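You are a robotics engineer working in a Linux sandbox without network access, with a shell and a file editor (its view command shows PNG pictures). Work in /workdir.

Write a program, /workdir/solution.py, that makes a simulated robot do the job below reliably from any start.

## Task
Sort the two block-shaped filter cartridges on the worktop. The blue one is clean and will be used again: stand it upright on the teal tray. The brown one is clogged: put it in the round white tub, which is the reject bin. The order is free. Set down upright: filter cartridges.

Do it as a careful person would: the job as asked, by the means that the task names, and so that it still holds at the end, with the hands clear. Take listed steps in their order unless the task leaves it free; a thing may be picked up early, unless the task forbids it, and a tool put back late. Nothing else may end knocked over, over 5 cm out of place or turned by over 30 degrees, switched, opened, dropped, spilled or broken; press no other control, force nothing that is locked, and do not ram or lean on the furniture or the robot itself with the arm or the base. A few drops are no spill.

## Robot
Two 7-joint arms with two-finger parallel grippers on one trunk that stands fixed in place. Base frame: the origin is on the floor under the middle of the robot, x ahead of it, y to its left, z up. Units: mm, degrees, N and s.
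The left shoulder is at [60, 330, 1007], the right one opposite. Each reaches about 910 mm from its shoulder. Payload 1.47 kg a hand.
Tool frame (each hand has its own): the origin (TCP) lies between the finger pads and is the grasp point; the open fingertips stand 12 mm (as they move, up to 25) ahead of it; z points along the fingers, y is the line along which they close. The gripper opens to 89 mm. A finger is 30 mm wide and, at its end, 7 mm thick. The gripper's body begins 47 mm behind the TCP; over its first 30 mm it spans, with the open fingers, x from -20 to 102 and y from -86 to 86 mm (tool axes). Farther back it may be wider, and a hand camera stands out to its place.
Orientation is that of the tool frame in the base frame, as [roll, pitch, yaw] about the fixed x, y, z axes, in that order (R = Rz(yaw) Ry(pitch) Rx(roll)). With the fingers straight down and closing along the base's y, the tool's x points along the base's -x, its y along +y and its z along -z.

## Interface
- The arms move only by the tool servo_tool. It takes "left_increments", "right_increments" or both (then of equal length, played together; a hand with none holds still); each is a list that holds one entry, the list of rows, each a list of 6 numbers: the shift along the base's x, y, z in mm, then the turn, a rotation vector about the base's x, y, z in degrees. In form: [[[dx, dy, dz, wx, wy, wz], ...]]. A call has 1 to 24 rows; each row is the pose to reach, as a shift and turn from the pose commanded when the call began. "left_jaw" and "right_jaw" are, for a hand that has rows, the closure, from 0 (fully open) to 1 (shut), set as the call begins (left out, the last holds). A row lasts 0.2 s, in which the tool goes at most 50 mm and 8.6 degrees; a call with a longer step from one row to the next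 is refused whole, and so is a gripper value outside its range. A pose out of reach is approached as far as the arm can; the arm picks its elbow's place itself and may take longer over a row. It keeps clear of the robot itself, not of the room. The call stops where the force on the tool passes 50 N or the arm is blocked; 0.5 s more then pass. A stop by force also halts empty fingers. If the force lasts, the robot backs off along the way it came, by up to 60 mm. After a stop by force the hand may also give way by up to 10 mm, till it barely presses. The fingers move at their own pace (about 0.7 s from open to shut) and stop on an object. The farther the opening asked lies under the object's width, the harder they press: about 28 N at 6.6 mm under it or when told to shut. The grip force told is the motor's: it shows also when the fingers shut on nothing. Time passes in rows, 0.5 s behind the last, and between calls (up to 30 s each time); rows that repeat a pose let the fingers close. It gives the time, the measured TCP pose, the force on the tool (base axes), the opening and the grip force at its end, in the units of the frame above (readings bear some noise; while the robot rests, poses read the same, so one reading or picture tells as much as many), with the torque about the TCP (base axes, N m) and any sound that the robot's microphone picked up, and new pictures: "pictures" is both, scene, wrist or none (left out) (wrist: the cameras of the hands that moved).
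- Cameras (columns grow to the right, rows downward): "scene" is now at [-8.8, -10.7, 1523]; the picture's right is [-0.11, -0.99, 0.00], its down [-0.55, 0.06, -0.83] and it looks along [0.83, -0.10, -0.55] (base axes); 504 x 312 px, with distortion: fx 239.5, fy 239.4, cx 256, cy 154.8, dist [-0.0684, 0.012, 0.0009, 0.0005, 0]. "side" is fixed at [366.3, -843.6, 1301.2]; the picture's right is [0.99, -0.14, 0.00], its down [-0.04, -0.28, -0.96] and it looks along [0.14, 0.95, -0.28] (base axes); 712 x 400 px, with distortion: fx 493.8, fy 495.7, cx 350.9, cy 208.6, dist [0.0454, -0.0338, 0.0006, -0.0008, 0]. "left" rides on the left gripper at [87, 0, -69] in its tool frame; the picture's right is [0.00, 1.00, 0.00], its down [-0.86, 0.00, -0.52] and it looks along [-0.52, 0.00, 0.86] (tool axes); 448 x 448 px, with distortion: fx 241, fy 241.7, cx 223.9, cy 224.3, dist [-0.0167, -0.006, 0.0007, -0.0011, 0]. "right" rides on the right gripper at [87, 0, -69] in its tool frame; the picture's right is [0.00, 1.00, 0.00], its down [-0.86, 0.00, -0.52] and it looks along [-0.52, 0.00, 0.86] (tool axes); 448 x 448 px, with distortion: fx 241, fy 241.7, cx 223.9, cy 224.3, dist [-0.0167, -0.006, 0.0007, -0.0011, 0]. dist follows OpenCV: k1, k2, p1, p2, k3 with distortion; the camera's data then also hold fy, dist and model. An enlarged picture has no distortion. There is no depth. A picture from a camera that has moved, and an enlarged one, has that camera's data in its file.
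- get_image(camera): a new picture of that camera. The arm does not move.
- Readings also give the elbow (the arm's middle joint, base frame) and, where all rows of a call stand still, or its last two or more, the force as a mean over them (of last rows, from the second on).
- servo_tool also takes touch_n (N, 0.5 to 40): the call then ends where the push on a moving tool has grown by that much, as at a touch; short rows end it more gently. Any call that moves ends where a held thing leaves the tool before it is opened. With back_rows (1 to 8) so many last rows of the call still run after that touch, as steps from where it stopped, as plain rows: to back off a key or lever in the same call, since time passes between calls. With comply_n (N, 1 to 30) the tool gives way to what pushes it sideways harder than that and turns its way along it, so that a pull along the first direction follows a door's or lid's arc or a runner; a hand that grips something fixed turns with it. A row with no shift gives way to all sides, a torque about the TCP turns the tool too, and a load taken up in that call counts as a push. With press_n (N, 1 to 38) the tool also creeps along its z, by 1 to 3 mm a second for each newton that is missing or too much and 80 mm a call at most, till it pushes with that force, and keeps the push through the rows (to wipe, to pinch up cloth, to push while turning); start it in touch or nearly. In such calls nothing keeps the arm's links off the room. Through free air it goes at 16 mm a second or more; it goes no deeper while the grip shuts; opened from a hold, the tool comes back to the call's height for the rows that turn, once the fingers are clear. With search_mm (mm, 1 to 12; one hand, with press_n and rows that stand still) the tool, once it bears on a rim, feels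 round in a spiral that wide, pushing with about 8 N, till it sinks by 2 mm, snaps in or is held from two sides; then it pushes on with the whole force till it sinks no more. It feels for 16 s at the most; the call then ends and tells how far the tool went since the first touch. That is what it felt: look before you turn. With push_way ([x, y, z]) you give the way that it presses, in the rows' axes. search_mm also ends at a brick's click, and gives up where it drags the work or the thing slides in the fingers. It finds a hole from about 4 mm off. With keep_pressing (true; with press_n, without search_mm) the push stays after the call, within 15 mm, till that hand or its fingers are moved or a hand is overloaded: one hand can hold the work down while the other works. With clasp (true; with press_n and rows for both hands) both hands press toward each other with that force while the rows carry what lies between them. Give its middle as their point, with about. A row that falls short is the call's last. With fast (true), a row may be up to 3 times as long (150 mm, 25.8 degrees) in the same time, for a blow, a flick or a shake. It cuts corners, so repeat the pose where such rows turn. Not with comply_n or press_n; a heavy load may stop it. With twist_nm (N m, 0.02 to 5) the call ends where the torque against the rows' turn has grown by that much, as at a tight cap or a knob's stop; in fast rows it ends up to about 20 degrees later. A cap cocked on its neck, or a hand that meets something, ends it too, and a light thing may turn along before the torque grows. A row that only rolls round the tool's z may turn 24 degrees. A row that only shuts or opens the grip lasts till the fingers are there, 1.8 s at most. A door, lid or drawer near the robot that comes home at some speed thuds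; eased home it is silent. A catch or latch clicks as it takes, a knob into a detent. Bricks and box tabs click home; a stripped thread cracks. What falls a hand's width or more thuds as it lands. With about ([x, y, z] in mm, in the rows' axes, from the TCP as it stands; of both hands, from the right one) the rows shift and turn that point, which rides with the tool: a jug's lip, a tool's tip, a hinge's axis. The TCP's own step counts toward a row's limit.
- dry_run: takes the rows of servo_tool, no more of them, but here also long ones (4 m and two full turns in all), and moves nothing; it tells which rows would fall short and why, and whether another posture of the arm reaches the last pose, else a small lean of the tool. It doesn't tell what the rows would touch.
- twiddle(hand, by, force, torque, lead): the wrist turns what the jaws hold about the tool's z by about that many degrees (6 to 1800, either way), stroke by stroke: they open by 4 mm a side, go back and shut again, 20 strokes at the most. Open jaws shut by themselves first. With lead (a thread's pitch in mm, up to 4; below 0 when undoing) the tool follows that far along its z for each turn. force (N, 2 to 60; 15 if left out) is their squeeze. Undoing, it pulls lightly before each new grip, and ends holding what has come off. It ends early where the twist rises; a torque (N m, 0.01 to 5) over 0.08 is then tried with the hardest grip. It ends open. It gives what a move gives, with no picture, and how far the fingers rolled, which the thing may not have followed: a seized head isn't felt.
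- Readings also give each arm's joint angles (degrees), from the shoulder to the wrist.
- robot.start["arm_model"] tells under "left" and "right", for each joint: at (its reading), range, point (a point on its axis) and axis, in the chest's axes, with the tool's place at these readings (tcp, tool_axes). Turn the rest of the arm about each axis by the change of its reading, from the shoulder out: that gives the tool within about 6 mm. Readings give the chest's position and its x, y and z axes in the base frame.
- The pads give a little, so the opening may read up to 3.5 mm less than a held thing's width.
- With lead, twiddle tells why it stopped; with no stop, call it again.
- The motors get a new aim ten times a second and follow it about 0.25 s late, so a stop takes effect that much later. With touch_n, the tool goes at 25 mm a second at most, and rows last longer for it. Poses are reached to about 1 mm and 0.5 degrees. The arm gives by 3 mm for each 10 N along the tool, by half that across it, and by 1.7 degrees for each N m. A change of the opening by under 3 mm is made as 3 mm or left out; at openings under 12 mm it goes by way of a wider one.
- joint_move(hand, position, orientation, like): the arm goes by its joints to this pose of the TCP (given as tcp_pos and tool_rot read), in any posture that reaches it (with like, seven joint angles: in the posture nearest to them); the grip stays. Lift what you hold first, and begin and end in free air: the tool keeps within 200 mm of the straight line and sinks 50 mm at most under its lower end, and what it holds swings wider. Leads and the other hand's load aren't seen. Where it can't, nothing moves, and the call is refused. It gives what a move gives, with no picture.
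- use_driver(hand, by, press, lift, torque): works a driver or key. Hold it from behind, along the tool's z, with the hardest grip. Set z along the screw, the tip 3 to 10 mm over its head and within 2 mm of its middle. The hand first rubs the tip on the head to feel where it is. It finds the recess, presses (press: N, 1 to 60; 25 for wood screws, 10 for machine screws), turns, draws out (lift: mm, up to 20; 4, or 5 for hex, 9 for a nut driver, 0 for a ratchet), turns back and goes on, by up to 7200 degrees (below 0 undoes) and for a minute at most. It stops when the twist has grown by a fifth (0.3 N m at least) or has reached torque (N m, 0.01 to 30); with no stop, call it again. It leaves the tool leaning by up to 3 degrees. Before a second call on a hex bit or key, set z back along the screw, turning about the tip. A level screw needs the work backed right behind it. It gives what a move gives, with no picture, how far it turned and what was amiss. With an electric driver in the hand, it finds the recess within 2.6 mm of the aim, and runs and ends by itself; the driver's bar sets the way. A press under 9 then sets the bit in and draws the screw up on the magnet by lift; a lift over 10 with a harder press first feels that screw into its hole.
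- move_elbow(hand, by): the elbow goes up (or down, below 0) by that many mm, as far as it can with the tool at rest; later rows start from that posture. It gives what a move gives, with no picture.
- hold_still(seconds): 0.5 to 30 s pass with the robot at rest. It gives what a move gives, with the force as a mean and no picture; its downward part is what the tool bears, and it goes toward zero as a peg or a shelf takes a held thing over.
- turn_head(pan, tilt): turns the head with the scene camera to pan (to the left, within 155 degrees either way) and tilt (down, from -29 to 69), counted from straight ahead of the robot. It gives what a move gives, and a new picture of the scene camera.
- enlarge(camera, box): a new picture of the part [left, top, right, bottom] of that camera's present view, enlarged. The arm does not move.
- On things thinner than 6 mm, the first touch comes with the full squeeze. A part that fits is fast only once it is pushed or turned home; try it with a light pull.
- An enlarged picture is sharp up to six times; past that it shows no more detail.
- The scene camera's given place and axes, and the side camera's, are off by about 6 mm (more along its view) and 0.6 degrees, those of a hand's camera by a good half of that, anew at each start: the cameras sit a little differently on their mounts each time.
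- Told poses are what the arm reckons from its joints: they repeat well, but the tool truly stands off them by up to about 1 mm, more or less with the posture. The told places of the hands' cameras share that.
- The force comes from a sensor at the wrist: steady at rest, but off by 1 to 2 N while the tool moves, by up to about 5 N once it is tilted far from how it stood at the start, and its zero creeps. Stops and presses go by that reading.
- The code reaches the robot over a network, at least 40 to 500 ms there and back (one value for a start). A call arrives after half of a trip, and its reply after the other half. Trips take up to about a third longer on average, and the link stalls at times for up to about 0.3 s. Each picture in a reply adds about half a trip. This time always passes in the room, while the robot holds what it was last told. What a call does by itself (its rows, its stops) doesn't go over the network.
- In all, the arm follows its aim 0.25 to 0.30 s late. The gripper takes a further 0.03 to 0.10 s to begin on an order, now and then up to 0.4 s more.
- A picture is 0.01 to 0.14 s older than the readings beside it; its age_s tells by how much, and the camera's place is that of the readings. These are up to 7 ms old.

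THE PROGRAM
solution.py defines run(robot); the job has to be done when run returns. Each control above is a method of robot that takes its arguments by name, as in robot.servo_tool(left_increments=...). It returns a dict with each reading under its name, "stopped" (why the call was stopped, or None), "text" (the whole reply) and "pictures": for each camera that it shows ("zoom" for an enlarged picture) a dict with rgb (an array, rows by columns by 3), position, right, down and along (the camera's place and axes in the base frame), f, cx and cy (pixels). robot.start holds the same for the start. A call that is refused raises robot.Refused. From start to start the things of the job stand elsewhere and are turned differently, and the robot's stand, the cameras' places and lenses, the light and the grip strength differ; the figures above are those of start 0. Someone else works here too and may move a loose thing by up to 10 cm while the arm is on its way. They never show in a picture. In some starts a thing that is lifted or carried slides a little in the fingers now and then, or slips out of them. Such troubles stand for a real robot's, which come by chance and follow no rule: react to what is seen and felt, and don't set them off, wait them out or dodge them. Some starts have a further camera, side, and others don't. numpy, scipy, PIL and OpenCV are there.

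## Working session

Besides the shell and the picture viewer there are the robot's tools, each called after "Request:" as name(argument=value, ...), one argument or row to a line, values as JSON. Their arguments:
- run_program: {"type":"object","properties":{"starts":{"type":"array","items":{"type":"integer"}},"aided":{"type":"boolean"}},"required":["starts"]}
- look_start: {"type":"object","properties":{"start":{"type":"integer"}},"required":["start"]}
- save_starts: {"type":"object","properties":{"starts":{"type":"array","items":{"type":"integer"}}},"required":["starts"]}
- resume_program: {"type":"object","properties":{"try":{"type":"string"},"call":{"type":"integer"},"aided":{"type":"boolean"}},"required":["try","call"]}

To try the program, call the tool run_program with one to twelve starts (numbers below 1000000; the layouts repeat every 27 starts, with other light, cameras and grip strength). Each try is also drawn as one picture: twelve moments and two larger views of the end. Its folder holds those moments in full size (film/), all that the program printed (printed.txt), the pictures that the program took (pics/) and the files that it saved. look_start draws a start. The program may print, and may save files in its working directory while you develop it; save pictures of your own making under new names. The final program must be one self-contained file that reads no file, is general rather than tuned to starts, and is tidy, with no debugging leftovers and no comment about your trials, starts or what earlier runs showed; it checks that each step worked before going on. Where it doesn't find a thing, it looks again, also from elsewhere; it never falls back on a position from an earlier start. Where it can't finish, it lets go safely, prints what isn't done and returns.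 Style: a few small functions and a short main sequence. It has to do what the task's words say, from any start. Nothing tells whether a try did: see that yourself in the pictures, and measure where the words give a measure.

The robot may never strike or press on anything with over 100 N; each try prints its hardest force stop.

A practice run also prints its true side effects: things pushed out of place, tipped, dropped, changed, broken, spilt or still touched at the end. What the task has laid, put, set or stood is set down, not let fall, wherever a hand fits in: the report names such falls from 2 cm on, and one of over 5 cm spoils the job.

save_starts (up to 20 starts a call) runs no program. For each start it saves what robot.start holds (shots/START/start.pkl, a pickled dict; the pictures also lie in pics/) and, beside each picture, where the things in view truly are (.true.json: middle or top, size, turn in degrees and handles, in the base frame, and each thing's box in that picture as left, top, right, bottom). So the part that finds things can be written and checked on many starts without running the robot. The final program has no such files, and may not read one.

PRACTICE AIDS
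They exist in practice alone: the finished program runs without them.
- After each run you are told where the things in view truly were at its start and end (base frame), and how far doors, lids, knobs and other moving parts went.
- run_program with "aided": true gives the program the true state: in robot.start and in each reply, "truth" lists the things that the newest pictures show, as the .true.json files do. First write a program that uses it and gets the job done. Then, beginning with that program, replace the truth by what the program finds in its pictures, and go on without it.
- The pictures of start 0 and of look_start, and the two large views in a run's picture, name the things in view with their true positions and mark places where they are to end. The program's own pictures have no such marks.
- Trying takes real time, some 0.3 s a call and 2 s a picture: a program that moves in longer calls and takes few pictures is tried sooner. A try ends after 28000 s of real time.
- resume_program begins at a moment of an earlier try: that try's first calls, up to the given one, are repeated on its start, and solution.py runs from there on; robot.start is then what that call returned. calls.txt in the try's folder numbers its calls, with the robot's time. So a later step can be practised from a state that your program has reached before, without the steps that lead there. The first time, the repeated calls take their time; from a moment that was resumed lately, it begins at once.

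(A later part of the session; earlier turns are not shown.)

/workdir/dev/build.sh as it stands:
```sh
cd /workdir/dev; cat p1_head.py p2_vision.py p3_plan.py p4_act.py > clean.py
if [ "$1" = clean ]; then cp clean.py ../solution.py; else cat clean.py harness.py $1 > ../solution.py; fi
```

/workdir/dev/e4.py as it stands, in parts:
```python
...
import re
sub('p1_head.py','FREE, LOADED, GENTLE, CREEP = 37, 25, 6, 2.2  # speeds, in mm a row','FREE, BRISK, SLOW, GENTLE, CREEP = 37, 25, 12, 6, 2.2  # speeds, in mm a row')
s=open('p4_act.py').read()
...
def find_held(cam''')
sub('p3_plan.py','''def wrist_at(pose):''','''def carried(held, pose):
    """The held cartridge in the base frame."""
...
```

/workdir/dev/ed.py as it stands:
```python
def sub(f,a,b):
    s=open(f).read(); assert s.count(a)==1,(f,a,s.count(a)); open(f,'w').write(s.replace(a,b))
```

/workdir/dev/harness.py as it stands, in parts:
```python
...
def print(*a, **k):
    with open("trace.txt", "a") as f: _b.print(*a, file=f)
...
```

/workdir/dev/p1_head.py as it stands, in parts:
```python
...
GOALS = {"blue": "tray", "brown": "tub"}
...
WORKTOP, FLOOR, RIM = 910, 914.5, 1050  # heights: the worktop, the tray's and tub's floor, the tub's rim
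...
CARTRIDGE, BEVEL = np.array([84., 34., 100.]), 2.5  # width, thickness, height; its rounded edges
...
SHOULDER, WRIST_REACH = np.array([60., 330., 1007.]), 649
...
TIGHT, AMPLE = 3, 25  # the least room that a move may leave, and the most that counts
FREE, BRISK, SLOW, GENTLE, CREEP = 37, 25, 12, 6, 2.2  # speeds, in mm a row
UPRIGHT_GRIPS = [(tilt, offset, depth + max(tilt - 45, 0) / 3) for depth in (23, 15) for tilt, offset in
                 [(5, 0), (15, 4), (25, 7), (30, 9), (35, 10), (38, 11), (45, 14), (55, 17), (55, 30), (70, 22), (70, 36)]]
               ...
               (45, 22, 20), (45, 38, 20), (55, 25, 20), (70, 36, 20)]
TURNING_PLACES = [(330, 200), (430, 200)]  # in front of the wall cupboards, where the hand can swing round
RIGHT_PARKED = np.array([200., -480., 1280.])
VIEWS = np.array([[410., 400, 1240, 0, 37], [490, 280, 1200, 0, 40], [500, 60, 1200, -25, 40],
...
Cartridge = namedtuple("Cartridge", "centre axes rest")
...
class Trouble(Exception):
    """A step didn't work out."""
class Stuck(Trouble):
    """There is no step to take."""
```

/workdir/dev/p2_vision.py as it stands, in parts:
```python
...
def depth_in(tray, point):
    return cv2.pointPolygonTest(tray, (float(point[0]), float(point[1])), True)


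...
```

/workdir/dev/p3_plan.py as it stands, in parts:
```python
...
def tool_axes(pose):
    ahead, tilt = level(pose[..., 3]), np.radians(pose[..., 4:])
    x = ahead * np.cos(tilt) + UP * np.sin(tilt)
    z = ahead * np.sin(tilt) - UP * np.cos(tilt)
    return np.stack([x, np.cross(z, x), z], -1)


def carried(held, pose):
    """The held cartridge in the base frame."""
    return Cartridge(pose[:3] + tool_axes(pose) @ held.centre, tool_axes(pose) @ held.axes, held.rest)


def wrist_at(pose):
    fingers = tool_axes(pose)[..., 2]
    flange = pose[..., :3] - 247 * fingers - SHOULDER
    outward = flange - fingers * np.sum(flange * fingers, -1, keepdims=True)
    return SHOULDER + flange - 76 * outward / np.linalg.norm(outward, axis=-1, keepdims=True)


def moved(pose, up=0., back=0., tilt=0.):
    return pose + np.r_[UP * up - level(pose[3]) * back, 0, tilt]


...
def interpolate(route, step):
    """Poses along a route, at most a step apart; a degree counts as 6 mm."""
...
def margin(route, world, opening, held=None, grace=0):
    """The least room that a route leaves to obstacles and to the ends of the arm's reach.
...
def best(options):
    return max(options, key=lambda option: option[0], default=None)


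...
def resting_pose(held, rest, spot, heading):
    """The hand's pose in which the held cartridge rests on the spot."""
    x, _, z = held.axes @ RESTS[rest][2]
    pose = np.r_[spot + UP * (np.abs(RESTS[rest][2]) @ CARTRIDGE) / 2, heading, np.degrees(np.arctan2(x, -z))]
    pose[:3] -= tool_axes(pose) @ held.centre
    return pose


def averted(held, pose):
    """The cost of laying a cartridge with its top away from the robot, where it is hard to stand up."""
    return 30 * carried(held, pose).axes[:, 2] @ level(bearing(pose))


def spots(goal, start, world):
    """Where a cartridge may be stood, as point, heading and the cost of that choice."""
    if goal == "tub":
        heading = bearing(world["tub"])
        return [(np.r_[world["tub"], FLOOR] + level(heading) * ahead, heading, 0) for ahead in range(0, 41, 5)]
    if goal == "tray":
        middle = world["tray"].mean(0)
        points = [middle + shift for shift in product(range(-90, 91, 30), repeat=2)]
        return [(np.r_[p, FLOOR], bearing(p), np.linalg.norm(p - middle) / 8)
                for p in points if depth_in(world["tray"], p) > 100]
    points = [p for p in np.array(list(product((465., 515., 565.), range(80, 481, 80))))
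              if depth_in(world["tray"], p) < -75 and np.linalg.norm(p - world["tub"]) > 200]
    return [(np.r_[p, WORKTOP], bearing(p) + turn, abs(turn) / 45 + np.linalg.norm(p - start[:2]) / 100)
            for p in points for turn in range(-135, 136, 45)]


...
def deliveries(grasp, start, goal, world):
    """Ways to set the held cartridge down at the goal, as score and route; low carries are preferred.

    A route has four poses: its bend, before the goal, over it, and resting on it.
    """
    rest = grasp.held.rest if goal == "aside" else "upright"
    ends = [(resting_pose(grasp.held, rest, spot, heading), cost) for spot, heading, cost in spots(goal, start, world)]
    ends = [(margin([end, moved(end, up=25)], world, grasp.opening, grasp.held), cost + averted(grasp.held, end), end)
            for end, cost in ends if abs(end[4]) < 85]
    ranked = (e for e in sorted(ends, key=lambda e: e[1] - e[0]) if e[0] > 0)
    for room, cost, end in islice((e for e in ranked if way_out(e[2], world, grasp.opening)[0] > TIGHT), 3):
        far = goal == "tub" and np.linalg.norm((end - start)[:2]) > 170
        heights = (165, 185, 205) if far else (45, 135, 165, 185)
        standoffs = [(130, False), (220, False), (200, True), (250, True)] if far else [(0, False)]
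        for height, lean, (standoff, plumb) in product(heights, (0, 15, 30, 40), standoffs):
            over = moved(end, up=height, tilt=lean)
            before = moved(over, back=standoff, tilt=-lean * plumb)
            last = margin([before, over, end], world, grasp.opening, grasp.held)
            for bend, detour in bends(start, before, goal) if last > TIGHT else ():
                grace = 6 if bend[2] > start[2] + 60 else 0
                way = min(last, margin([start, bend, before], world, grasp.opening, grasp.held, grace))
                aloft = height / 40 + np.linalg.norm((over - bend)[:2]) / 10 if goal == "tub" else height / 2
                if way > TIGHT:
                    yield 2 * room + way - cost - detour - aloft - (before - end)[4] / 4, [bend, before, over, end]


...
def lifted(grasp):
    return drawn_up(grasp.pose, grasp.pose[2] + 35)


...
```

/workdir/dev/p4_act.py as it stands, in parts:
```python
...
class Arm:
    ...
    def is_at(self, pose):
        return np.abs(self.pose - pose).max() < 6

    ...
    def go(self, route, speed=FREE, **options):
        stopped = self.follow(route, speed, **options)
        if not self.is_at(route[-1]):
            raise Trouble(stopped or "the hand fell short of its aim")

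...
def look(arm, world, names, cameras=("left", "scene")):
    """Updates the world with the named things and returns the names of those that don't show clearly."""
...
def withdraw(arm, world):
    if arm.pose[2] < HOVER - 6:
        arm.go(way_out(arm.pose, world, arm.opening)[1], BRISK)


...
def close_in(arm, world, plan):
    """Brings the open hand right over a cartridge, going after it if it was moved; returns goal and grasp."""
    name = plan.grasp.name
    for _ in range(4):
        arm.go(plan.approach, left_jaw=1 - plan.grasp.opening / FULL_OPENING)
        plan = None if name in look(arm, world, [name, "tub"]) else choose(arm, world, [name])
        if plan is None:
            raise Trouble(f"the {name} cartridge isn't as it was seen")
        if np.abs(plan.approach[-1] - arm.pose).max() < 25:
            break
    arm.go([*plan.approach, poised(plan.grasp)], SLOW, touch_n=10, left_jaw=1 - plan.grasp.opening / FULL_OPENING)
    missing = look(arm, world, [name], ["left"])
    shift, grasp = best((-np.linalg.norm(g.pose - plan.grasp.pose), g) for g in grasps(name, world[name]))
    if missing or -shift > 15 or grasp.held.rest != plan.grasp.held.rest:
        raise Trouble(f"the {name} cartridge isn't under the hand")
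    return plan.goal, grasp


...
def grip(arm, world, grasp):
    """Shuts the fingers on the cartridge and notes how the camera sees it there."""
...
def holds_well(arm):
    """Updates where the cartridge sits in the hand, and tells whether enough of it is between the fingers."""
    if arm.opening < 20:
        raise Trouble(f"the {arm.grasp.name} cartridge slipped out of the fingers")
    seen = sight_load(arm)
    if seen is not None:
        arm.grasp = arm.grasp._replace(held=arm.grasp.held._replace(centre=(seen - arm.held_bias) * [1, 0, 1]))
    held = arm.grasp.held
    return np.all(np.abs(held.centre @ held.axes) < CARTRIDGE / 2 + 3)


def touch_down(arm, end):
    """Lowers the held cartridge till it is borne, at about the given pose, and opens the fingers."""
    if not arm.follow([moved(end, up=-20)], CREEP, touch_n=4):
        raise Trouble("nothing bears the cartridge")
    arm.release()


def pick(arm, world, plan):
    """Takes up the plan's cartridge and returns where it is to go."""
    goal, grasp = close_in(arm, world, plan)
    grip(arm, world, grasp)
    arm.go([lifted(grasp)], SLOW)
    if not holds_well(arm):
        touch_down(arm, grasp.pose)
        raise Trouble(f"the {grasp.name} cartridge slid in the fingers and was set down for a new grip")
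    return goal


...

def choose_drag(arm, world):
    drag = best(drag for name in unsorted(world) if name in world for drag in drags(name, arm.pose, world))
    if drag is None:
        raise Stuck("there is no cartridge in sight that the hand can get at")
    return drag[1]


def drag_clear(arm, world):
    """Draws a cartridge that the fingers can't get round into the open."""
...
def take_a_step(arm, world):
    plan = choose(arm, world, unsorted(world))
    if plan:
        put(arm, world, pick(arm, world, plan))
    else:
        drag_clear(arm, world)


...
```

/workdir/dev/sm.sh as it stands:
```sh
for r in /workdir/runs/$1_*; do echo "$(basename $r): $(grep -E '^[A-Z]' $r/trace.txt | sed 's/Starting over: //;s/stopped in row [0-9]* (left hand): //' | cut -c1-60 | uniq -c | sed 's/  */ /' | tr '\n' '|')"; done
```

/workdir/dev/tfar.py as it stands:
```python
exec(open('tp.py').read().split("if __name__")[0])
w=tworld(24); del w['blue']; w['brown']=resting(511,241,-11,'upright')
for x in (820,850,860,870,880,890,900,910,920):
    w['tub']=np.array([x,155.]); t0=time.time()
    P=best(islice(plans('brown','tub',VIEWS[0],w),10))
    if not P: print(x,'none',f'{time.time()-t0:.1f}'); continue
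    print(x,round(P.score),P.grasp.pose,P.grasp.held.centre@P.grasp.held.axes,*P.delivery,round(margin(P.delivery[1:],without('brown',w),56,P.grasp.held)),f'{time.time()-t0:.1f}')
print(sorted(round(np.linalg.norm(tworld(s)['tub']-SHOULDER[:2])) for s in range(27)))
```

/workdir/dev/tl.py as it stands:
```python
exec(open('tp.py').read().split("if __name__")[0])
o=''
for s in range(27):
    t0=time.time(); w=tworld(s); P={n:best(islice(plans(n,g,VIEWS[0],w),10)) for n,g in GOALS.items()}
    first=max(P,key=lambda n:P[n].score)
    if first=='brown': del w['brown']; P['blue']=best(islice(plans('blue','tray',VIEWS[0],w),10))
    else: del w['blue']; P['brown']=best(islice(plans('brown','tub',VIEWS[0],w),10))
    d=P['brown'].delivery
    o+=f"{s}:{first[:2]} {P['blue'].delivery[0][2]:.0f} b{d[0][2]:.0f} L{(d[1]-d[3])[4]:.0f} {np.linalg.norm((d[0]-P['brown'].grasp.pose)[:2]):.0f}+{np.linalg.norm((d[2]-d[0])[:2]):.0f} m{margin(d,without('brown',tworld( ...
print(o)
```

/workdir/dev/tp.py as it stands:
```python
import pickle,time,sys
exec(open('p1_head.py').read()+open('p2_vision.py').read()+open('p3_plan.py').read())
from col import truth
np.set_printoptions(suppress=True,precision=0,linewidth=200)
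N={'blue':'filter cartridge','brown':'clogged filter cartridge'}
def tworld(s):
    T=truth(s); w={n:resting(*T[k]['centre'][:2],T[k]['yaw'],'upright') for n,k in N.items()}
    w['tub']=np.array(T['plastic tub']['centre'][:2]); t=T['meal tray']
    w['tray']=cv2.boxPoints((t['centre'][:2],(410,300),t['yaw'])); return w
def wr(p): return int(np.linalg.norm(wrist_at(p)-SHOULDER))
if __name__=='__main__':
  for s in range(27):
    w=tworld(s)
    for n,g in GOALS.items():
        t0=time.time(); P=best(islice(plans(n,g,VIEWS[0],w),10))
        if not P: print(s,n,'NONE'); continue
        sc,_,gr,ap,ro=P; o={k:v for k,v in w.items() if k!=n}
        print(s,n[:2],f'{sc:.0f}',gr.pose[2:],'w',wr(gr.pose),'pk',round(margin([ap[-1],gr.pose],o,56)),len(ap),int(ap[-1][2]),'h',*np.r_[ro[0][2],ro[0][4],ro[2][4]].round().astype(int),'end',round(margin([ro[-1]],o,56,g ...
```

```bash
cd /workdir/dev; cp p3_plan.py /tmp/p3.bak; for k in 0.7 1.2; do cp /tmp/p3.bak p3_plan.py; python3 - <<EOF
from ed import sub
sub('p3_plan.py','over = moved(end, up=height, tilt=lean)','over = moved(end, up=height, back=$k * lean, tilt=lean)')
sub('p3_plan.py','range(0, 41, 5)','range(-10, 51, 5)')
EOF
OMP_NUM_THREADS=1 python3 tfar.py | head -9; done; cp /tmp/p3.bak p3_plan.py
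```

```text
820 25 [502. 243. 995. -11.  30.] [  9.   0. -35.] [ 560.  215. 1038.  -13.   30.] [ 560.  215. 1164.  -13.   30.] [ 803.  159. 1164.  -13.   70.] [ 831.  153. 1000.  -13.   30.] 11 1.0
850 -3 [501. 243. 995. -11.  35.] [ 10.  -0. -35.] [ 593.  212. 1038.  -12.   35.] [ 593.  212. 1164.  -12.   35.] [ 837.  158. 1164.  -12.   75.] [ 865.  152. 1000.  -12.   35.] 8 0.6
860 -13 [501. 243. 995. -11.  35.] [ 10.  -0. -35.] [ 598.  212. 1038.  -12.   35.] [ 598.  212. 1164.  -12.   35.] [ 842.  159. 1164.  -12.   75.] [ 870.  153. 1000.  -12.   35.] 4 0.2
870 none 0.1
880 none 0.1
890 none 0.1
900 none 0.1
910 none 0.1
920 none 0.1
820 29 [502. 243. 995. -11.  30.] [  9.   0. -35.] [ 589.  208. 1038.  -13.   30.] [ 589.  208. 1164.  -13.   30.] [ 784.  163. 1164.  -13.   70.] [ 831.  153. 1000.  -13.   30.] 10 1.1
850 -1 [501. 243. 987. -11.  35.] [ 10.  -0. -27.] [ 627.  204. 1030.  -12.   35.] [ 627.  204. 1156.  -12.   35.] [ 823.  161. 1156.  -12.   75.] [870. 151. 992. -12.  35.] 5 0.6
860 -10 [500. 243. 995. -11.  38.] [ 11.   0. -35.] [ 636.  204. 1038.  -12.   38.] [ 636.  204. 1164.  -12.   38.] [ 832.  161. 1164.  -12.   78.] [ 879.  151. 1000.  -12.   38.] 4 0.2
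870 none 0.1
880 none 0.1
890 none 0.1
900 none 0.1
910 none 0.1
920 none 0.1
```

```bash
cd /workdir/dev; cat > tfar2.py <<'EOF'
exec(open('tp.py').read().split("if __name__")[0])
w={'tub':np.array([500.,330])}
for drop in (0,15):
  for tilt in (30,35,38,42,45,50,55):
    o=[]
    for depth in (23,15):
      for off in (0,tilt*.3,tilt*.3+12):
        p=np.r_[-off,0,1010-depth,0,tilt]; a=tool_axes(p); held=Cartridge(a.T@(np.array([0,0,960])-p[:3]),a.T,'upright')
        bestd=(0,0,0)
        for ahead in range(-10,56,5):
            e=resting_pose(held,'upright',np.r_[500+ahead,330,FLOOR+drop],0)
            m=margin([e,moved(e,up=25)],w,56,held)
            if m>TIGHT:
                wr=wrist_at(e+[300,0,0,0,0])-SHOULDER; D=740+np.sqrt((WRIST_REACH+3-4.5)**2-wr[2]**2)-wr[0]
                bestd=max(bestd,(round(D),ahead,round(m)))
        o.append(f'd{depth} o{off:.0f}:{bestd}')
    print(drop,tilt,*o)
EOF
OMP_NUM_THREADS=1 python3 tfar2.py
```

```text
0 30 d23 o0:(812, 5, 5) d23 o9:(811, 15, 6) d23 o21:(813, 25, 5) d15 o0:(815, 0, 4) d15 o9:(814, 10, 5) d15 o21:(811, 25, 7)
0 35 d23 o0:(820, 15, 3) d23 o10:(816, 30, 7) d23 o22:(818, 40, 3) d15 o0:(824, 10, 4) d15 o10:(824, 20, 4) d15 o22:(821, 35, 6)
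0 38 d23 o0:(826, 20, 3) d23 o11:(822, 35, 7) d23 o23:(0, 0, 0) d15 o0:(824, 20, 6) d15 o11:(825, 30, 5) d15 o23:(0, 0, 0)
0 42 d23 o0:(834, 25, 4) d23 o13:(831, 40, 3) d23 o25:(0, 0, 0) d15 o0:(832, 25, 5) d15 o13:(830, 40, 3) d15 o25:(0, 0, 0)
0 45 d23 o0:(837, 30, 6) d23 o14:(0, 0, 0) d23 o26:(0, 0, 0) d15 o0:(836, 30, 6) d15 o14:(0, 0, 0) d15 o26:(0, 0, 0)
0 50 d23 o0:(845, 35, 5) d23 o15:(0, 0, 0) d23 o27:(0, 0, 0) d15 o0:(844, 35, 7) d15 o15:(0, 0, 0) d15 o27:(0, 0, 0)
0 55 d23 o0:(0, 0, 0) d23 o16:(0, 0, 0) d23 o28:(0, 0, 0) d15 o0:(0, 0, 0) d15 o16:(0, 0, 0) d15 o28:(0, 0, 0)
15 30 d23 o0:(818, -5, 5) d23 o9:(817, 5, 5) d23 o21:(819, 15, 4) d15 o0:(820, -10, 10) d15 o9:(829, -10, 10) d15 o21:(841, -10, 7)
15 35 d23 o0:(827, 5, 3) d23 o10:(822, 20, 7) d23 o22:(824, 30, 6) d15 o0:(830, 0, 5) d15 o10:(830, 10, 5) d15 o22:(857, -5, 3)
15 38 d23 o0:(832, 10, 4) d23 o11:(829, 25, 6) d23 o23:(831, 35, 5) d15 o0:(831, 10, 7) d15 o11:(832, 20, 6) d15 o23:(834, 30, 4)
15 42 d23 o0:(831, 25, 7) d23 o13:(833, 35, 4) d23 o25:(0, 0, 0) d15 o0:(839, 15, 5) d15 o13:(841, 25, 4) d15 o25:(838, 40, 4)
15 45 d23 o0:(835, 30, 7) d23 o14:(838, 40, 4) d23 o26:(0, 0, 0) d15 o0:(838, 25, 5) d15 o14:(837, 40, 4) d15 o26:(0, 0, 0)
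15 50 d23 o0:(843, 35, 7) d23 o15:(0, 0, 0) d23 o27:(0, 0, 0) d15 o0:(846, 30, 3) d15 o15:(0, 0, 0) d15 o27:(0, 0, 0)
15 55 d23 o0:(854, 35, 4) d23 o16:(0, 0, 0) d23 o28:(0, 0, 0) d15 o0:(853, 35, 4) d15 o16:(0, 0, 0) d15 o28:(0, 0, 0)
```

```bash
cd /workdir/dev; python3 - <<'EOF'
from ed import sub
sub('p3_plan.py','over = moved(end, up=height, tilt=lean)','over = moved(end, up=height, back=lean, tilt=lean)')
s=open('p1_head.py').read(); i=s.index('UPRIGHT_GRIPS'); j=s.index('RIGHT_PARKED'); k=s.index('TURNING_PLACES')
s=s[:i]+'''UPRIGHT_GRIPS = [(5, 0, 23), (15, 4, 23), (25, 7, 23), (30, 9, 23), (35, 10, 23), (38, 11, 23), (45, 14, 23),
                 (5, 0, 15), (15, 4, 15), (25, 7, 15), (30, 9, 15), (35, 4, 15), (40, 4, 15), (45, 4, 15), (50, 4, 15),
                 (55, 17, 26), (55, 30, 26), (70, 22, 31), (70, 36, 31), (55, 17, 18), (70, 22, 23), (70, 36, 23)]
LYING_GRIPS = [(-30, -17, 20), (-20, -14, 20), (0, 0, 20), (0, 25, 20), (15, 5, 20), (30, 12, 20), (30, 32, 20),
               (45, 22, 20), (45, 38, 20), (55, 25, 20), (70, 36, 20)]
'''+s[k:]
s=s.replace('UPRIGHT_GRIPS = ','# Grips as tilt, offset from the middle toward the hand, and depth under the upper face.\nUPRIGHT_GRIPS = ')
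open('p1_head.py','w').write(s)
EOF
OMP_NUM_THREADS=1 python3 tfar.py | head -9
```

```text
820 26 [502. 243. 995. -11.  30.] [  9.   0. -35.] [ 548.  218. 1038.  -13.   30.] [ 548.  218. 1164.  -13.   30.] [ 792.  162. 1164.  -13.   70.] [ 831.  153. 1000.  -13.   30.] 12 1.2
850 2 [507. 242. 995. -11.  40.] [  4.   0. -35.] [ 641.  201. 1038.  -12.   40.] [ 641.  201. 1164.  -12.   40.] [ 836.  158. 1164.  -12.   80.] [ 875.  149. 1000.  -12.   40.] 6 0.7
860 -11 [507. 242. 995. -11.  35.] [  4.   0. -35.] [ 587.  215. 1038.  -12.   35.] [ 587.  215. 1164.  -12.   35.] [ 832.  161. 1164.  -12.   75.] [ 871.  153. 1000.  -12.   35.] 4 0.4
870 -19 [507. 242. 995. -11.  45.] [  4.   0. -35.] [ 671.  198. 1038.  -12.   45.] [ 671.  198. 1164.  -12.   60.] [ 886.  152. 1164.  -12.   60.] [ 900.  148. 1000.  -12.   45.] 7 0.2
880 -30 [507. 242. 995. -11.  50.] [  4.   0. -35.] [ 685.  197. 1038.  -12.   50.] [ 685.  197. 1164.  -12.   65.] [ 901.  151. 1164.  -12.   65.] [ 915.  147. 1000.  -12.   50.] 3 0.1
890 none 0.1
900 none 0.1
910 none 0.1
920 none 0.1
```

```bash
cd /workdir/dev; cat > e5.py <<'EOF'
from ed import sub
s=open('p4_act.py').read(); i=s.index('def pick('); j=s.index('def choose_drag')
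s=s[:i]+'''def set_back(arm, pose):
    name = arm.grasp.name
    touch_down(arm, pose)
    raise Trouble(f"the {name} cartridge slid in the fingers and was set down for a new grip")


def pick(arm, world, plan):
    """Takes up the plan's cartridge and returns where it is to go."""
    goal, grasp = close_in(arm, world, plan)
    grip(arm, world, grasp)
    arm.go([lifted(grasp)], SLOW)
    if not holds_well(arm):
        set_back(arm, grasp.pose)
    return goal


def route_to(goal, arm, world):
    delivery = best(deliveries(arm.grasp, arm.pose, goal, world))
    if delivery is None:
        raise Trouble(f"there is no clear way to the {goal}")
    return delivery[1]


def carry(arm, world, route):
    """Follows a route in short legs; a cartridge that slides is set down as soon as there is room under it."""
    for pose in interpolate([arm.pose, *route], LEG)[1:]:
        if arm.is_at(pose):
            continue
        arm.go([pose], SLOW)
        below = np.r_[pose[:2], arm.grasp.pose[2], pose[3:]]
        if not holds_well(arm) and may_lower(arm.grasp, pose, below, world):
            set_back(arm, below)


def put(arm, world, goal):
    """Carries the held cartridge over in stages, looking at the goal after each, and stands it there."""
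    name = arm.grasp.name
    for stage in (1, 2, 3):
        carry(arm, world, route_to(goal, arm, world)[:stage])
        if goal == "tub" and not is_secure(arm.grasp.held):
            raise Trouble(f"the {name} cartridge has slid too far to be lowered into the tub")
        if goal in world:
            look(arm, world, [goal])
    *way, end = route_to(goal, arm, world)
    carry(arm, world, way)
    arm.go([way[-1] + (end - way[-1]) * (1 - 25 / (way[-1] - end)[2]), moved(end, up=24)], GENTLE, touch_n=8)
    touch_down(arm, end)
    if goal == GOALS[name]:
        world["placed"].add(name)
    withdraw(arm, world)
    look(arm, world, [name], ["left"])


'''+s[j:]
open('p4_act.py','w').write(s)
sub('p4_act.py','''    held = arm.grasp.held
    return np.all(np.abs(held.centre @ held.axes) < CARTRIDGE / 2 + 3)
''','''    return is_secure(arm.grasp.held)
''')
sub('p3_plan.py','''def averted(''','''def is_secure(held):
    return np.all(np.abs(held.centre @ held.axes) < CARTRIDGE / 2 + 3)


def may_lower(grasp, pose, below, world):
    """Whether the held cartridge can go straight down and rest there as it did before."""
    off_the_rim = abs(depth_in(world["tray"], carried(grasp.held, pose).centre)) > 55
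    return off_the_rim and abs(pose[4] - grasp.pose[4]) < 2 and margin([pose, below], world, grasp.opening, grasp.held) > 0


def averted(''')
sub('p1_head.py','# Grips as tilt','LEG = 100  # how far a load is carried between two looks at it\n# Grips as tilt')
sub('p4_act.py','''    if plan:
        put(arm, world, pick(arm, world, plan))
    else:
        drag_clear(arm, world)
''','''    if plan is None:
        drag_clear(arm, world)
    elif plan.goal not in world and np.abs(plan.delivery[-1] - plan.grasp.pose).max() < 15:
        raise Stuck(f"the {GOALS[plan.grasp.name]} is out of reach")
    else:
        put(arm, world, pick(arm, world, plan))
''')
EOF
python3 e5.py; sh build.sh; OMP_NUM_THREADS=1 python3 tl.py
```

```text
0:bl 1036 b1030 L-0 77+250 m16| 1:br 1036 b1184 L-0 5+216 m22| 2:br 1036 b1030 L-0 143+250 m19| 3:bl 1036 b1030 L-0 66+200 m19| 4:bl 1036 b1030 L0 198+200 m9| 5:bl 1036 b1176 L-0 5+190 m19| 6:br 1036 b1176 L-0 5+233 m16| 7:br 1036 b1030 L0 73+200 m9| 8:br 1036 b1030 L-0 108+200 m19| 9:br 1036 b1176 L-0 5+370 m19| 10:br 1028 b1176 L0 53+219 m25| 11:bl 1036 b1030 L0 248+200 m13| 12:br 1036 b1030 L0 171+200 m23| 13:br 1036 b1038 L-0 78+200 m11| 14:bl 1036 b1030 L0 107+200 m23| 15:bl 1036 b1038 L-0 197+200 m22| 16:bl 1036 b1030 L0 103+250 m11| 17:bl 1036 b1038 L-0 126+200 m22| 18:br 1036 b1038 L-0 151+200 m22| 19:br 1036 b1030 L-0 157+250 m19| 20:br 1036 b1184 L-0 5+233 m22| 21:bl 1036 b1038 L0 180+200 m11| 22:bl 1036 b1038 L0 126+200 m6| 23:bl 1036 b1038 L-0 293+200 m20| 24:bl 1036 b1038 L0 208+200 m6| 25:bl 1036 b1038 L0 348+200 m7| 26:br 1036 b1176 L0 3+188 m19| 
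```

```bash
cd /workdir/dev; python3 - <<'EOF'
from ed import sub
sub('p3_plan.py','before = moved(over, back=standoff, tilt=-lean * plumb)','before = moved(over, back=max(standoff - lean, 0), tilt=-lean * plumb)')
sub('p3_plan.py','np.linalg.norm((over - bend)[:2]) / 10 if','np.linalg.norm((end - bend)[:2]) / 6 if')
EOF
sh build.sh; OMP_NUM_THREADS=1 python3 tl.py; sed -n '/^def deliveries/,/^def without/p' p3_plan.py
```

```text
0:bl 1036 b1030 L-0 125+160 m6| 1:br 1036 b1038 L-0 102+160 m19| 2:br 1036 b1030 L-0 158+210 m13| 3:bl 1036 b1176 L-0 5+199 m18| 4:bl 1036 b1030 L0 227+160 m9| 5:bl 1036 b1030 L-0 68+160 m19| 6:br 1036 b1030 L-0 76+160 m6| 7:bl 1036 b1030 L0 118+160 m9| 8:br 1036 b1030 L-0 116+160 m19| 9:br 1036 b1030 L0 266+160 m9| 10:br 1028 b1176 L0 53+219 m25| 11:bl 1036 b1030 L0 261+160 m13| 12:br 1036 b1030 L0 174+160 m23| 13:br 1036 b1030 L40 91+180 m19| 14:bl 1036 b1030 L0 118+160 m24| 15:bl 1036 b1038 L-0 206+160 m22| 16:bl 1036 b1156 L30 6+175 m11| 17:bl 1036 b1038 L-0 116+160 m22| 18:br 1036 b1038 L-0 158+160 m22| 19:br 1036 b1030 L-0 153+160 m9| 20:br 1036 b1184 L-0 5+233 m22| 21:bl 1036 b1030 L40 190+180 m19| 22:bl 1036 b1038 L30 132+190 m12| 23:bl 1036 b1038 L-0 300+220 m19| 24:bl 1036 b1038 L0 202+210 m6| 25:bl 1036 b1030 L0 344+210 m6| 26:br 1036 b1030 L0 166+160 m19| 
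def deliveries(grasp, start, goal, world):
    """Ways to set the held cartridge down at the goal, as score and route; low carries are preferred.

    A route has four poses: its bend, before the goal, over it, and resting on it.
    """
    rest = grasp.held.rest if goal == "aside" else "upright"
    ends = [(resting_pose(grasp.held, rest, spot, heading), cost) for spot, heading, cost in spots(goal, start, world)]
    ends = [(margin([end, moved(end, up=25)], world, grasp.opening, grasp.held), cost + averted(grasp.held, end), end)
            for end, cost in ends if abs(end[4]) < 85]
    ranked = (e for e in sorted(ends, key=lambda e: e[1] - e[0]) if e[0] > 0)
    for room, cost, end in islice((e for e in ranked if way_out(e[2], world, grasp.opening)[0] > TIGHT), 3):
        far = goal == "tub" and np.linalg.norm((end - start)[:2]) > 170
        heights = (165, 185, 205) if far else (45, 135, 165, 185)
        standoffs = [(130, False), (220, False), (200, True), (250, True)] if far else [(0, False)]
        for height, lean, (standoff, plumb) in product(heights, (0, 15, 30, 40), standoffs):
            over = moved(end, up=height, back=lean, tilt=lean)
            before = moved(over, back=max(standoff - lean, 0), tilt=-lean * plumb)
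            last = margin([before, over, end], world, grasp.opening, grasp.held)
            for bend, detour in bends(start, before, goal) if last > TIGHT else ():
                grace = 6 if bend[2] > start[2] + 60 else 0
                way = min(last, margin([start, bend, before], world, grasp.opening, grasp.held, grace))
                aloft = height / 40 + np.linalg.norm((end - bend)[:2]) / 6 if goal == "tub" else height / 2
                if way > TIGHT:
                    yield 2 * room + way - cost - detour - aloft - (before - end)[4] / 4, [bend, before, over, end]


def without(name, world):
```

Request:
run_program(
  starts=[24,40,45,48,10,22,25,20],
  aided=true,
)

```text
start 24: the program ran to its end; ended at 206 s after 163 calls; force stops 0; side effects: none; picture: runs/016_start24/film.png
truly, at the start (base frame, mm): filter cartridge middle [459.0, 353.0, 960.0], turned 96.0 degrees; meal tray middle [743.0, -183.0, 920.0], turned -4.0 degrees; clogged filter cartridge middle [496.0, 64.0, 960.0], turned -151.0 degrees; plastic tub middle [853.0, 159.0, 980.0], turned 91.0 degrees
truly, at the end (base frame, mm): filter cartridge middle [717.0, -184.0, 965.0], turned 142.0 degrees; meal tray middle [743.0, -183.0, 920.0], turned -3.0 degrees; clogged filter cartridge middle [888.0, 151.0, 964.0], turned 168.0 degrees; plastic tub middle [853.0, 159.0, 980.0], turned 91.0 degrees; two-handled beaker middle [701.0, 616.0, 1416.0], turned -45.0 degrees; coffee maker lid middle [142.0, 718.0, 1152.0], turned to -0.0 degrees (shut 0.0, open 88.0); coffee maker power switch middle [177.0, 604.0, 926.0], turned to -0.0 degrees (shut 0.0, open 50.0)
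truly, parts that move: coffee maker lid turns from 0 (shut) to 88 (open) degrees: -0 at the start, -0 to -0 on the way, -0 at the end; coffee maker power switch turns from 0 (shut) to 50 (open) degrees: -0 at the start, -0 to -0 on the way, -0 at the end; toaster browning dial turns from 0 (shut) to 250 (open) degrees: 100 at the start, 100 to 100 on the way, 100 at the end; toaster cancel button slides from 0 (shut) to 2 (open) mm: -0 at the start, -0 to -0 on the way, -0 at the end; crockery cupboard cutlery drawer slides from 0 (shut) to 440 (open) mm: 0 at the start, 0 to 0 on the way, 0 at the end

start 40: the program ran to its end; ended at 155 s after 111 calls; force stops 0; side effects: none; picture: runs/016_start40/film.png
truly, at the start (base frame, mm): filter cartridge middle [499.0, 482.0, 960.0], turned -128.0 degrees; meal tray middle [602.0, -187.0, 920.0], turned -6.0 degrees; clogged filter cartridge middle [512.0, 231.0, 960.0], turned 157.0 degrees; plastic tub middle [780.0, 279.0, 980.0], turned -90.0 degrees
truly, at the end (base frame, mm): filter cartridge middle [602.0, -186.0, 965.0], turned 136.0 degrees; meal tray middle [602.0, -187.0, 920.0], turned -6.0 degrees; clogged filter cartridge middle [799.0, 276.0, 964.0], turned 176.0 degrees; plastic tub middle [780.0, 279.0, 980.0], turned -89.0 degrees; coffee maker lid middle [142.0, 718.0, 1152.0], turned to -0.0 degrees (shut 0.0, open 88.0); coffee maker power switch middle [177.0, 604.0, 926.0], turned to -0.0 degrees (shut 0.0, open 50.0)
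truly, parts that move: coffee maker lid turns from 0 (shut) to 88 (open) degrees: -0 at the start, -0 to -0 on the way, -0 at the end; coffee maker power switch turns from 0 (shut) to 50 (open) degrees: -0 at the start, -0 to -0 on the way, -0 at the end; crockery cupboard cutlery drawer slides from 0 (shut) to 440 (open) mm: 0 at the start, 0 to 0 on the way, 0 at the end; toaster browning dial turns from 0 (shut) to 250 (open) degrees: 100 at the start, 100 to 100 on the way, 100 at the end; toaster cancel button slides from 0 (shut) to 2 (open) mm: -0 at the start, -0 to -0 on the way, -0 at the end; toaster lever slides from 0 (shut) to 76 (open) mm: -0 at the start, -0 to -0 on the way, -0 at the end

start 45: the program ran to its end; ended at 148 s after 107 calls; force stops 0; side effects: none; picture: runs/016_start45/film.png
truly, at the start (base frame, mm): filter cartridge middle [405.0, 450.0, 960.0], turned 42.0 degrees; meal tray middle [522.0, -224.0, 922.0], turned 83.0 degrees; clogged filter cartridge middle [443.0, 87.0, 960.0], turned 141.0 degrees; plastic tub middle [699.0, 187.0, 980.0], turned -164.0 degrees
truly, at the end (base frame, mm): filter cartridge middle [490.0, -142.0, 966.0], turned -48.0 degrees; meal tray middle [522.0, -224.0, 922.0], turned 83.0 degrees; clogged filter cartridge middle [714.0, 181.0, 964.0], turned 167.0 degrees; plastic tub middle [699.0, 187.0, 980.0], turned -164.0 degrees; two-handled beaker middle [651.0, 566.0, 1416.0], turned -45.0 degrees; coffee maker lid middle [92.0, 668.0, 1152.0], turned to -0.0 degrees (shut 0.0, open 88.0); mug middle [290.0, 808.0, 1399.0], turned 68.0 degrees; toaster browning dial middle [666.0, 628.0, 948.0], turned to 100.0 degrees (shut 0.0, open 250.0); coffee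 maker power switch middle [127.0, 554.0, 926.0], turned to -0.0 degrees (shut 0.0, open 50.0)
truly, parts that move: coffee maker lid turns from 0 (shut) to 88 (open) degrees: -0 at the start, -0 to -0 on the way, -0 at the end; toaster browning dial turns from 0 (shut) to 250 (open) degrees: 100 at the start, 100 to 100 on the way, 100 at the end; coffee maker power switch turns from 0 (shut) to 50 (open) degrees: -0 at the start, -0 to -0 on the way, -0 at the end; crockery cupboard cutlery drawer slides from 0 (shut) to 440 (open) mm: 0 at the start, 0 to 0 on the way, 0 at the end; toaster cancel button slides from 0 (shut) to 2 (open) mm: -0 at the start, -0 to -0 on the way, -0 at the end; toaster lever slides from 0 (shut) to 76 (open) mm: -0 at the start, -0 to -0 on the way, -0 at the end

start 48: the program ran to its end; ended at 204 s after 158 calls; force stops 0; side effects: none; picture: runs/016_start48/film.png
truly, at the start (base frame, mm): filter cartridge middle [573.0, 448.0, 960.0], turned -63.0 degrees; meal tray middle [649.0, -247.0, 922.0], turned -96.0 degrees; clogged filter cartridge middle [460.0, 71.0, 960.0], turned 104.0 degrees; plastic tub middle [796.0, 166.0, 980.0], turned 9.0 degrees
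truly, at the end (base frame, mm): filter cartridge middle [648.0, -253.0, 967.0], turned -45.0 degrees; meal tray middle [649.0, -247.0, 922.0], turned -96.0 degrees; clogged filter cartridge middle [819.0, 159.0, 964.0], turned 167.0 degrees; plastic tub middle [796.0, 166.0, 980.0], turned 9.0 degrees; two-handled beaker middle [705.0, 621.0, 1416.0], turned -45.0 degrees; coffee maker power switch middle [127.0, 554.0, 926.0], turned to -0.0 degrees (shut 0.0, open 50.0)
truly, parts that move: coffee maker power switch turns from 0 (shut) to 50 (open) degrees: -0 at the start, -0 to -0 on the way, -0 at the end; toaster browning dial turns from 0 (shut) to 250 (open) degrees: 100 at the start, 100 to 100 on the way, 100 at the end; toaster cancel button slides from 0 (shut) to 2 (open) mm: -0 at the start, -0 to -0 on the way, -0 at the end; toaster lever slides from 0 (shut) to 76 (open) mm: -0 at the start, -0 to -0 on the way, -0 at the end; crockery cupboard cutlery drawer slides from 0 (shut) to 440 (open) mm: 0 at the start, 0 to 0 on the way, 0 at the end

start 10: the program ran to its end; ended at 179 s after 126 calls; force stops 0; side effects: none; picture: runs/016_start10/film.png
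truly, at the start (base frame, mm): filter cartridge middle [474.0, 365.0, 960.0], turned 89.0 degrees; meal tray middle [580.0, -107.0, 920.0], turned 56.0 degrees; clogged filter cartridge middle [346.0, 450.0, 960.0], turned 137.0 degrees; plastic tub middle [635.0, 361.0, 980.0], turned 91.0 degrees; coffee carafe middle [62.0, 684.0, 1003.0], turned 0.0 degrees
truly, at the end (base frame, mm): filter cartridge middle [574.0, -106.0, 965.0], turned -41.0 degrees; meal tray middle [580.0, -107.0, 920.0], turned 56.0 degrees; clogged filter cartridge middle [649.0, 360.0, 964.0], turned 3.0 degrees; plastic tub middle [635.0, 361.0, 980.0], turned 91.0 degrees
truly, parts that move: toaster browning dial turns from 0 (shut) to 250 (open) degrees: 100 at the start, 100 to 100 on the way, 100 at the end; coffee maker power switch turns from 0 (shut) to 50 (open) degrees: -0 at the start, -0 to -0 on the way, -0 at the end; toaster cancel button slides from 0 (shut) to 2 (open) mm: -0 at the start, -0 to -0 on the way, -0 at the end; toaster lever slides from 0 (shut) to 76 (open) mm: -0 at the start, -0 to -0 on the way, -0 at the end; crockery cupboard cutlery drawer slides from 0 (shut) to 440 (open) mm: 0 at the start, 0 to 0 on the way, 0 at the end

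start 22: the program ran to its end; ended at 156 s after 110 calls; force stops 0; side effects: none; picture: runs/016_start22/film.png
truly, at the start (base frame, mm): filter cartridge middle [493.0, 3.0, 960.0], turned 160.0 degrees; meal tray middle [744.0, -185.0, 920.0], turned 89.0 degrees; clogged filter cartridge middle [569.0, 112.0, 960.0], turned 1.0 degrees; plastic tub middle [836.0, 184.0, 980.0], turned 82.0 degrees
truly, at the end (base frame, mm): filter cartridge middle [713.0, -157.0, 965.0], turned 143.0 degrees; meal tray middle [744.0, -185.0, 920.0], turned 89.0 degrees; clogged filter cartridge middle [858.0, 179.0, 964.0], turned -11.0 degrees; plastic tub middle [836.0, 184.0, 980.0], turned 82.0 degrees; coffee maker lid middle [92.0, 668.0, 1152.0], turned to -0.0 degrees (shut 0.0, open 88.0); mug middle [290.0, 808.0, 1399.0], turned 68.0 degrees; coffee maker power switch middle [127.0, 554.0, 926.0], turned to -0.0 degrees (shut 0.0, open 50.0); toaster browning dial middle [666.0, 628.0, 948.0], turned to 100.0 degrees (shut 0.0, open 250.0)
truly, parts that move: coffee maker lid turns from 0 (shut) to 88 (open) degrees: -0 at the start, -0 to -0 on the way, -0 at the end; coffee maker power switch turns from 0 (shut) to 50 (open) degrees: -0 at the start, -0 to -0 on the way, -0 at the end; toaster browning dial turns from 0 (shut) to 250 (open) degrees: 100 at the start, 100 to 100 on the way, 100 at the end; crockery cupboard cutlery drawer slides from 0 (shut) to 440 (open) mm: 0 at the start, 0 to 0 on the way, 0 at the end

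start 25: the program ran to its end; ended at 152 s after 110 calls; force stops 0; side effects: none; picture: runs/016_start25/film.png
truly, at the start (base frame, mm): filter cartridge middle [664.0, 313.0, 960.0], turned -19.0 degrees; meal tray middle [739.0, -147.0, 920.0], turned -2.0 degrees; clogged filter cartridge middle [449.0, -59.0, 960.0], turned -166.0 degrees; plastic tub middle [848.0, 190.0, 980.0], turned 0.0 degrees; coffee maker lid middle [92.0, 668.0, 1152.0], turned to -0.0 degrees (shut 0.0, open 88.0); mug middle [290.0, 808.0, 1399.0], turned 68.0 degrees; mug middle [92.0, 809.0, 1399.0], turned 110.0 degrees; coffee carafe middle [112.0, 634.0, 1003.0], turned 0.0 degrees; mug middle [9.0, 809.0, 1399.0], turned 100.0 degrees; coffee maker middle [92.0, 669.0, 1030.0], turned 0.0 degrees; kettle lid middle [-81.0, 627.0, 1130.0], turned to -0.0 degrees (shut 0.0, open 82.0); coffee maker power switch middle [127.0, 554.0, 926.0], turned to -0.0 degrees (shut 0.0, open 50.0); mug middle [203.0, 949.0, 1403.0], turned 80.0 degrees; mug middle [298.0, 949.0, 1421.0], turned 80.0 degrees; hand soap dispenser pump middle [215.0, 981.0, 1223.0], slid to -0.0 (shut 0.0, open 15.0)
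truly, at the end (base frame, mm): filter cartridge middle [710.0, -146.0, 965.0], turned -36.0 degrees; meal tray middle [739.0, -147.0, 920.0], turned -2.0 degrees; clogged filter cartridge middle [864.0, 189.0, 964.0], turned 170.0 degrees; plastic tub middle [848.0, 190.0, 980.0], turned 0.0 degrees; coffee maker lid middle [92.0, 668.0, 1152.0], turned to -0.0 degrees (shut 0.0, open 88.0); mug middle [290.0, 808.0, 1399.0], turned 68.0 degrees; coffee maker power switch middle [127.0, 554.0, 926.0], turned to -0.0 degrees (shut 0.0, open 50.0); toaster browning dial middle [666.0, 628.0, 948.0], turned to 100.0 degrees (shut 0.0, open 250.0)
truly, parts that move: coffee maker lid turns from 0 (shut) to 88 (open) degrees: -0 at the start, -0 to -0 on the way, -0 at the end; kettle lid turns from 0 (shut) to 82 (open) degrees: -0 at the start, -0 to -0 on the way, -0 at the end; coffee maker power switch turns from 0 (shut) to 50 (open) degrees: -0 at the start, -0 to -0 on the way, -0 at the end; hand soap dispenser pump slides from 0 (shut) to 15 (open) mm: -0 at the start, -0 to -0 on the way, -0 at the end; toaster browning dial turns from 0 (shut) to 250 (open) degrees: 100 at the start, 100 to 100 on the way, 100 at the end; toaster cancel button slides from 0 (shut) to 2 (open) mm: -0 at the start, -0 to -0 on the way, -0 at the end; toaster lever slides from 0 (shut) to 76 (open) mm: -0 at the start, -0 to -0 on the way, -0 at the end; crockery cupboard cutlery drawer slides from 0 (shut) to 440 (open) mm: 0 at the start, 0 to 0 on the way, 0 at the end

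start 20: the program ran to its end; ended at 158 s after 112 calls; force stops 0; side effects: none; picture: runs/016_start20/film.png
truly, at the start (base frame, mm): filter cartridge middle [503.0, 302.0, 960.0], turned -84.0 degrees; meal tray middle [601.0, -150.0, 922.0], turned -143.0 degrees; clogged filter cartridge middle [482.0, 176.0, 960.0], turned -53.0 degrees; plastic tub middle [715.0, 277.0, 980.0], turned -5.0 degrees
truly, at the end (base frame, mm): filter cartridge middle [618.0, -166.0, 967.0], turned -42.0 degrees; meal tray middle [601.0, -150.0, 922.0], turned -143.0 degrees; clogged filter cartridge middle [737.0, 274.0, 964.0], turned -5.0 degrees; plastic tub middle [715.0, 277.0, 980.0], turned -5.0 degrees; coffee maker power switch middle [177.0, 604.0, 926.0], turned to -0.0 degrees (shut 0.0, open 50.0)
truly, parts that move: coffee maker power switch turns from 0 (shut) to 50 (open) degrees: -0 at the start, -0 to -0 on the way, -0 at the end; toaster browning dial turns from 0 (shut) to 250 (open) degrees: 100 at the start, 100 to 100 on the way, 100 at the end; crockery cupboard cutlery drawer slides from 0 (shut) to 440 (open) mm: 0 at the start, 0 to 0 on the way, 0 at the end
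```

```bash
cd /workdir/dev; sh sm.sh 016 | cut -c1-700
```

```text
016_start10: 
016_start20: 
016_start22: 
016_start24:  2 the brown cartridge slid in the fingers and was set down for|
016_start25: 
016_start40: 
016_start45: 
016_start48:  1 the blue cartridge slid in the fingers and was set down for |
```

```bash
cd /workdir/dev; grep -n "TRUTH t" ../runs/016_*/trace.txt | head; grep -hE "stopped" ../runs/016_*/trace.txt | sed -e 's/ J .* F / F /; s/T \[.*\] o/o/; s/stopped in row \([0-9]*\) (left hand): \(.\{20\}\).*/r\1 \2/' | head -30; sed -n '28,52p' ../runs/016_start40/trace.txt | sed -e 's/ J .* F / F /; s/T \[.*\] o/o/' | cut -c1-130
```

```text
  104.0 servo [644 360 991] F [-0.6, 0.1, 0.4] o 33.9 27.4 r15 the force on the too
  165.6 servo [545 -81 984] F [-0.1, -0.2, 0.3] o 33.9 27.7 r13 the force on the too
  72.1 servo [ 612 -160 1001] F [0.8, -1.3, 0.8] o 34.0 27.7 r14 the force on the too
  145.0 servo [727 275 999] F [0.4, -0.1, -0.2] o 34.0 27.5 r13 the force on the too
  61.3 servo [ 703 -150  992] F [-0.3, 0.4, 1.2] o 33.9 28.0 r15 the force on the too
  140.2 servo [853 180 999] F [-0.2, -0.4, 0.3] o 33.9 27.5 r14 the force on the too
  64.9 servo [ 709 -177 1002] F [-1.9, 1.3, 0.8] o 34.0 28.0 r13 the force on the too
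  104.1 servo [ 548  105 1034] F [-0.9, 1.0, -0.3] o 34.3 28.3 r3 the force on the too
  136.1 servo [ 538  100 1017] F [-1.0, 0.6, -0.8] o 34.0 28.1 r9 the force on the too
  191.4 servo [ 887  151 1003] F [-1.9, 0.9, -0.1] o 34.0 28.3 r13 the force on the too
  60.3 servo [ 700 -140  992] F [0.1, -0.1, 0.5] o 34.0 28.2 r16 the force on the too
  138.1 servo [ 860  190 1000] F [0.0, 0.0, 0.4] o 34.0 28.4 r15 the force on the too
  77.8 servo [792 276 999] F [0.4, 0.5, 0.0] o 33.9 28.0 r14 the force on the too
  140.1 servo [ 593 -178  992] F [0.3, 0.6, 1.2] o 33.9 28.1 r14 the force on the too
  76.3 servo [ 711  182 1012] F [0.2, 0.2, 0.4] o 34.0 28.0 r8 the force on the too
  135.9 servo [ 489 -140 1010] F [0.3, -0.3, 0.3] o 34.0 27.5 r13 the force on the too
  52.2 servo [ 570  381 1037] F [0.1, 0.4, 0.3] o 34.0 21.9 r3 the force on the too
  116.0 servo [ 636 -242  996] F [-0.1, -0.2, 1.1] o 34.0 22.1 r14 the force on the too
  189.8 servo [ 812  160 1007] F [-0.1, -0.2, 0.7] o 34.0 21.6 r9 the force on the too
   hold True [  7.   -0.  -26.4]  err [-5.  0.  1.] cam 5.3
   look  tub [-6. -1.]
  51.6 servo [ 589  295 1103] F [0.7, 0.8, -1.1] o 33.9 27.9 
   hold True [  7.4  -0.  -26.6]  err [-5.  1.  1.] cam 5.3
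  54.0 servo [ 591  294 1176] F [0.5, 0.7, -1.2] o 33.9 27.9 
   hold True [  7.2  -0.  -26.6]  err [-5.  0.  1.] cam 5.3
  55.9 servo [ 538  295 1176] F [0.0, 0.8, -1.2] o 33.9 27.9 
   hold True [  7.3  -0.  -27. ]  err [-5.  1.  1.] cam 5.3
   look  tub [-6. -1.]
  59.3 servo [ 607  290 1177] F [0.2, 1.2, -1.5] o 33.9 27.8 
   hold True [  7.2  -0.  -26.5]  err [-6.  1. -0.] cam 5.3
  61.7 servo [ 677  285 1176] F [-0.3, 1.4, -1.4] o 33.9 27.3 
   hold True [  7.7  -0.  -25.7]  err [-5.  0. -1.] cam 5.3
  64.2 servo [ 748  281 1177] F [-0.8, 1.5, -1.4] o 33.9 27.9 
   hold True [  4.6  -0.  -32. ]  err [-3.  1. -1.] cam 5.3
   look  tub [-4. -1.]
  67.5 servo [ 762  279 1132] F [-0.2, 1.6, -1.2] o 33.9 28.0 
   hold True [  4.9  -0.  -34.3]  err [-2.  1. -3.] cam 5.3
  69.8 servo [ 776  278 1087] F [0.3, 1.2, -1.1] o 33.9 28.1 
   hold True [  4.7  -0.  -33.8]  err [-3.  0. -2.] cam 5.3
  72.3 servo [ 792  277 1041] F [0.3, 0.9, -1.4] o 33.9 28.1 
   hold True [  4.6  -0.  -33.8]  err [-4.  0. -1.] cam 5.3
  74.3 servo [ 791  277 1021] F [0.3, 0.7, -1.2] o 33.9 27.8 
  77.8 servo [792 276 999] F [0.4, 0.5, 0.0] o 33.9 28.0 stopped in row 14 (left hand): the force on the tool changed by as much a
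  79.7 servo [791 276 998] F [0.5, 0.7, -0.4] o 56.0 0.1 
```

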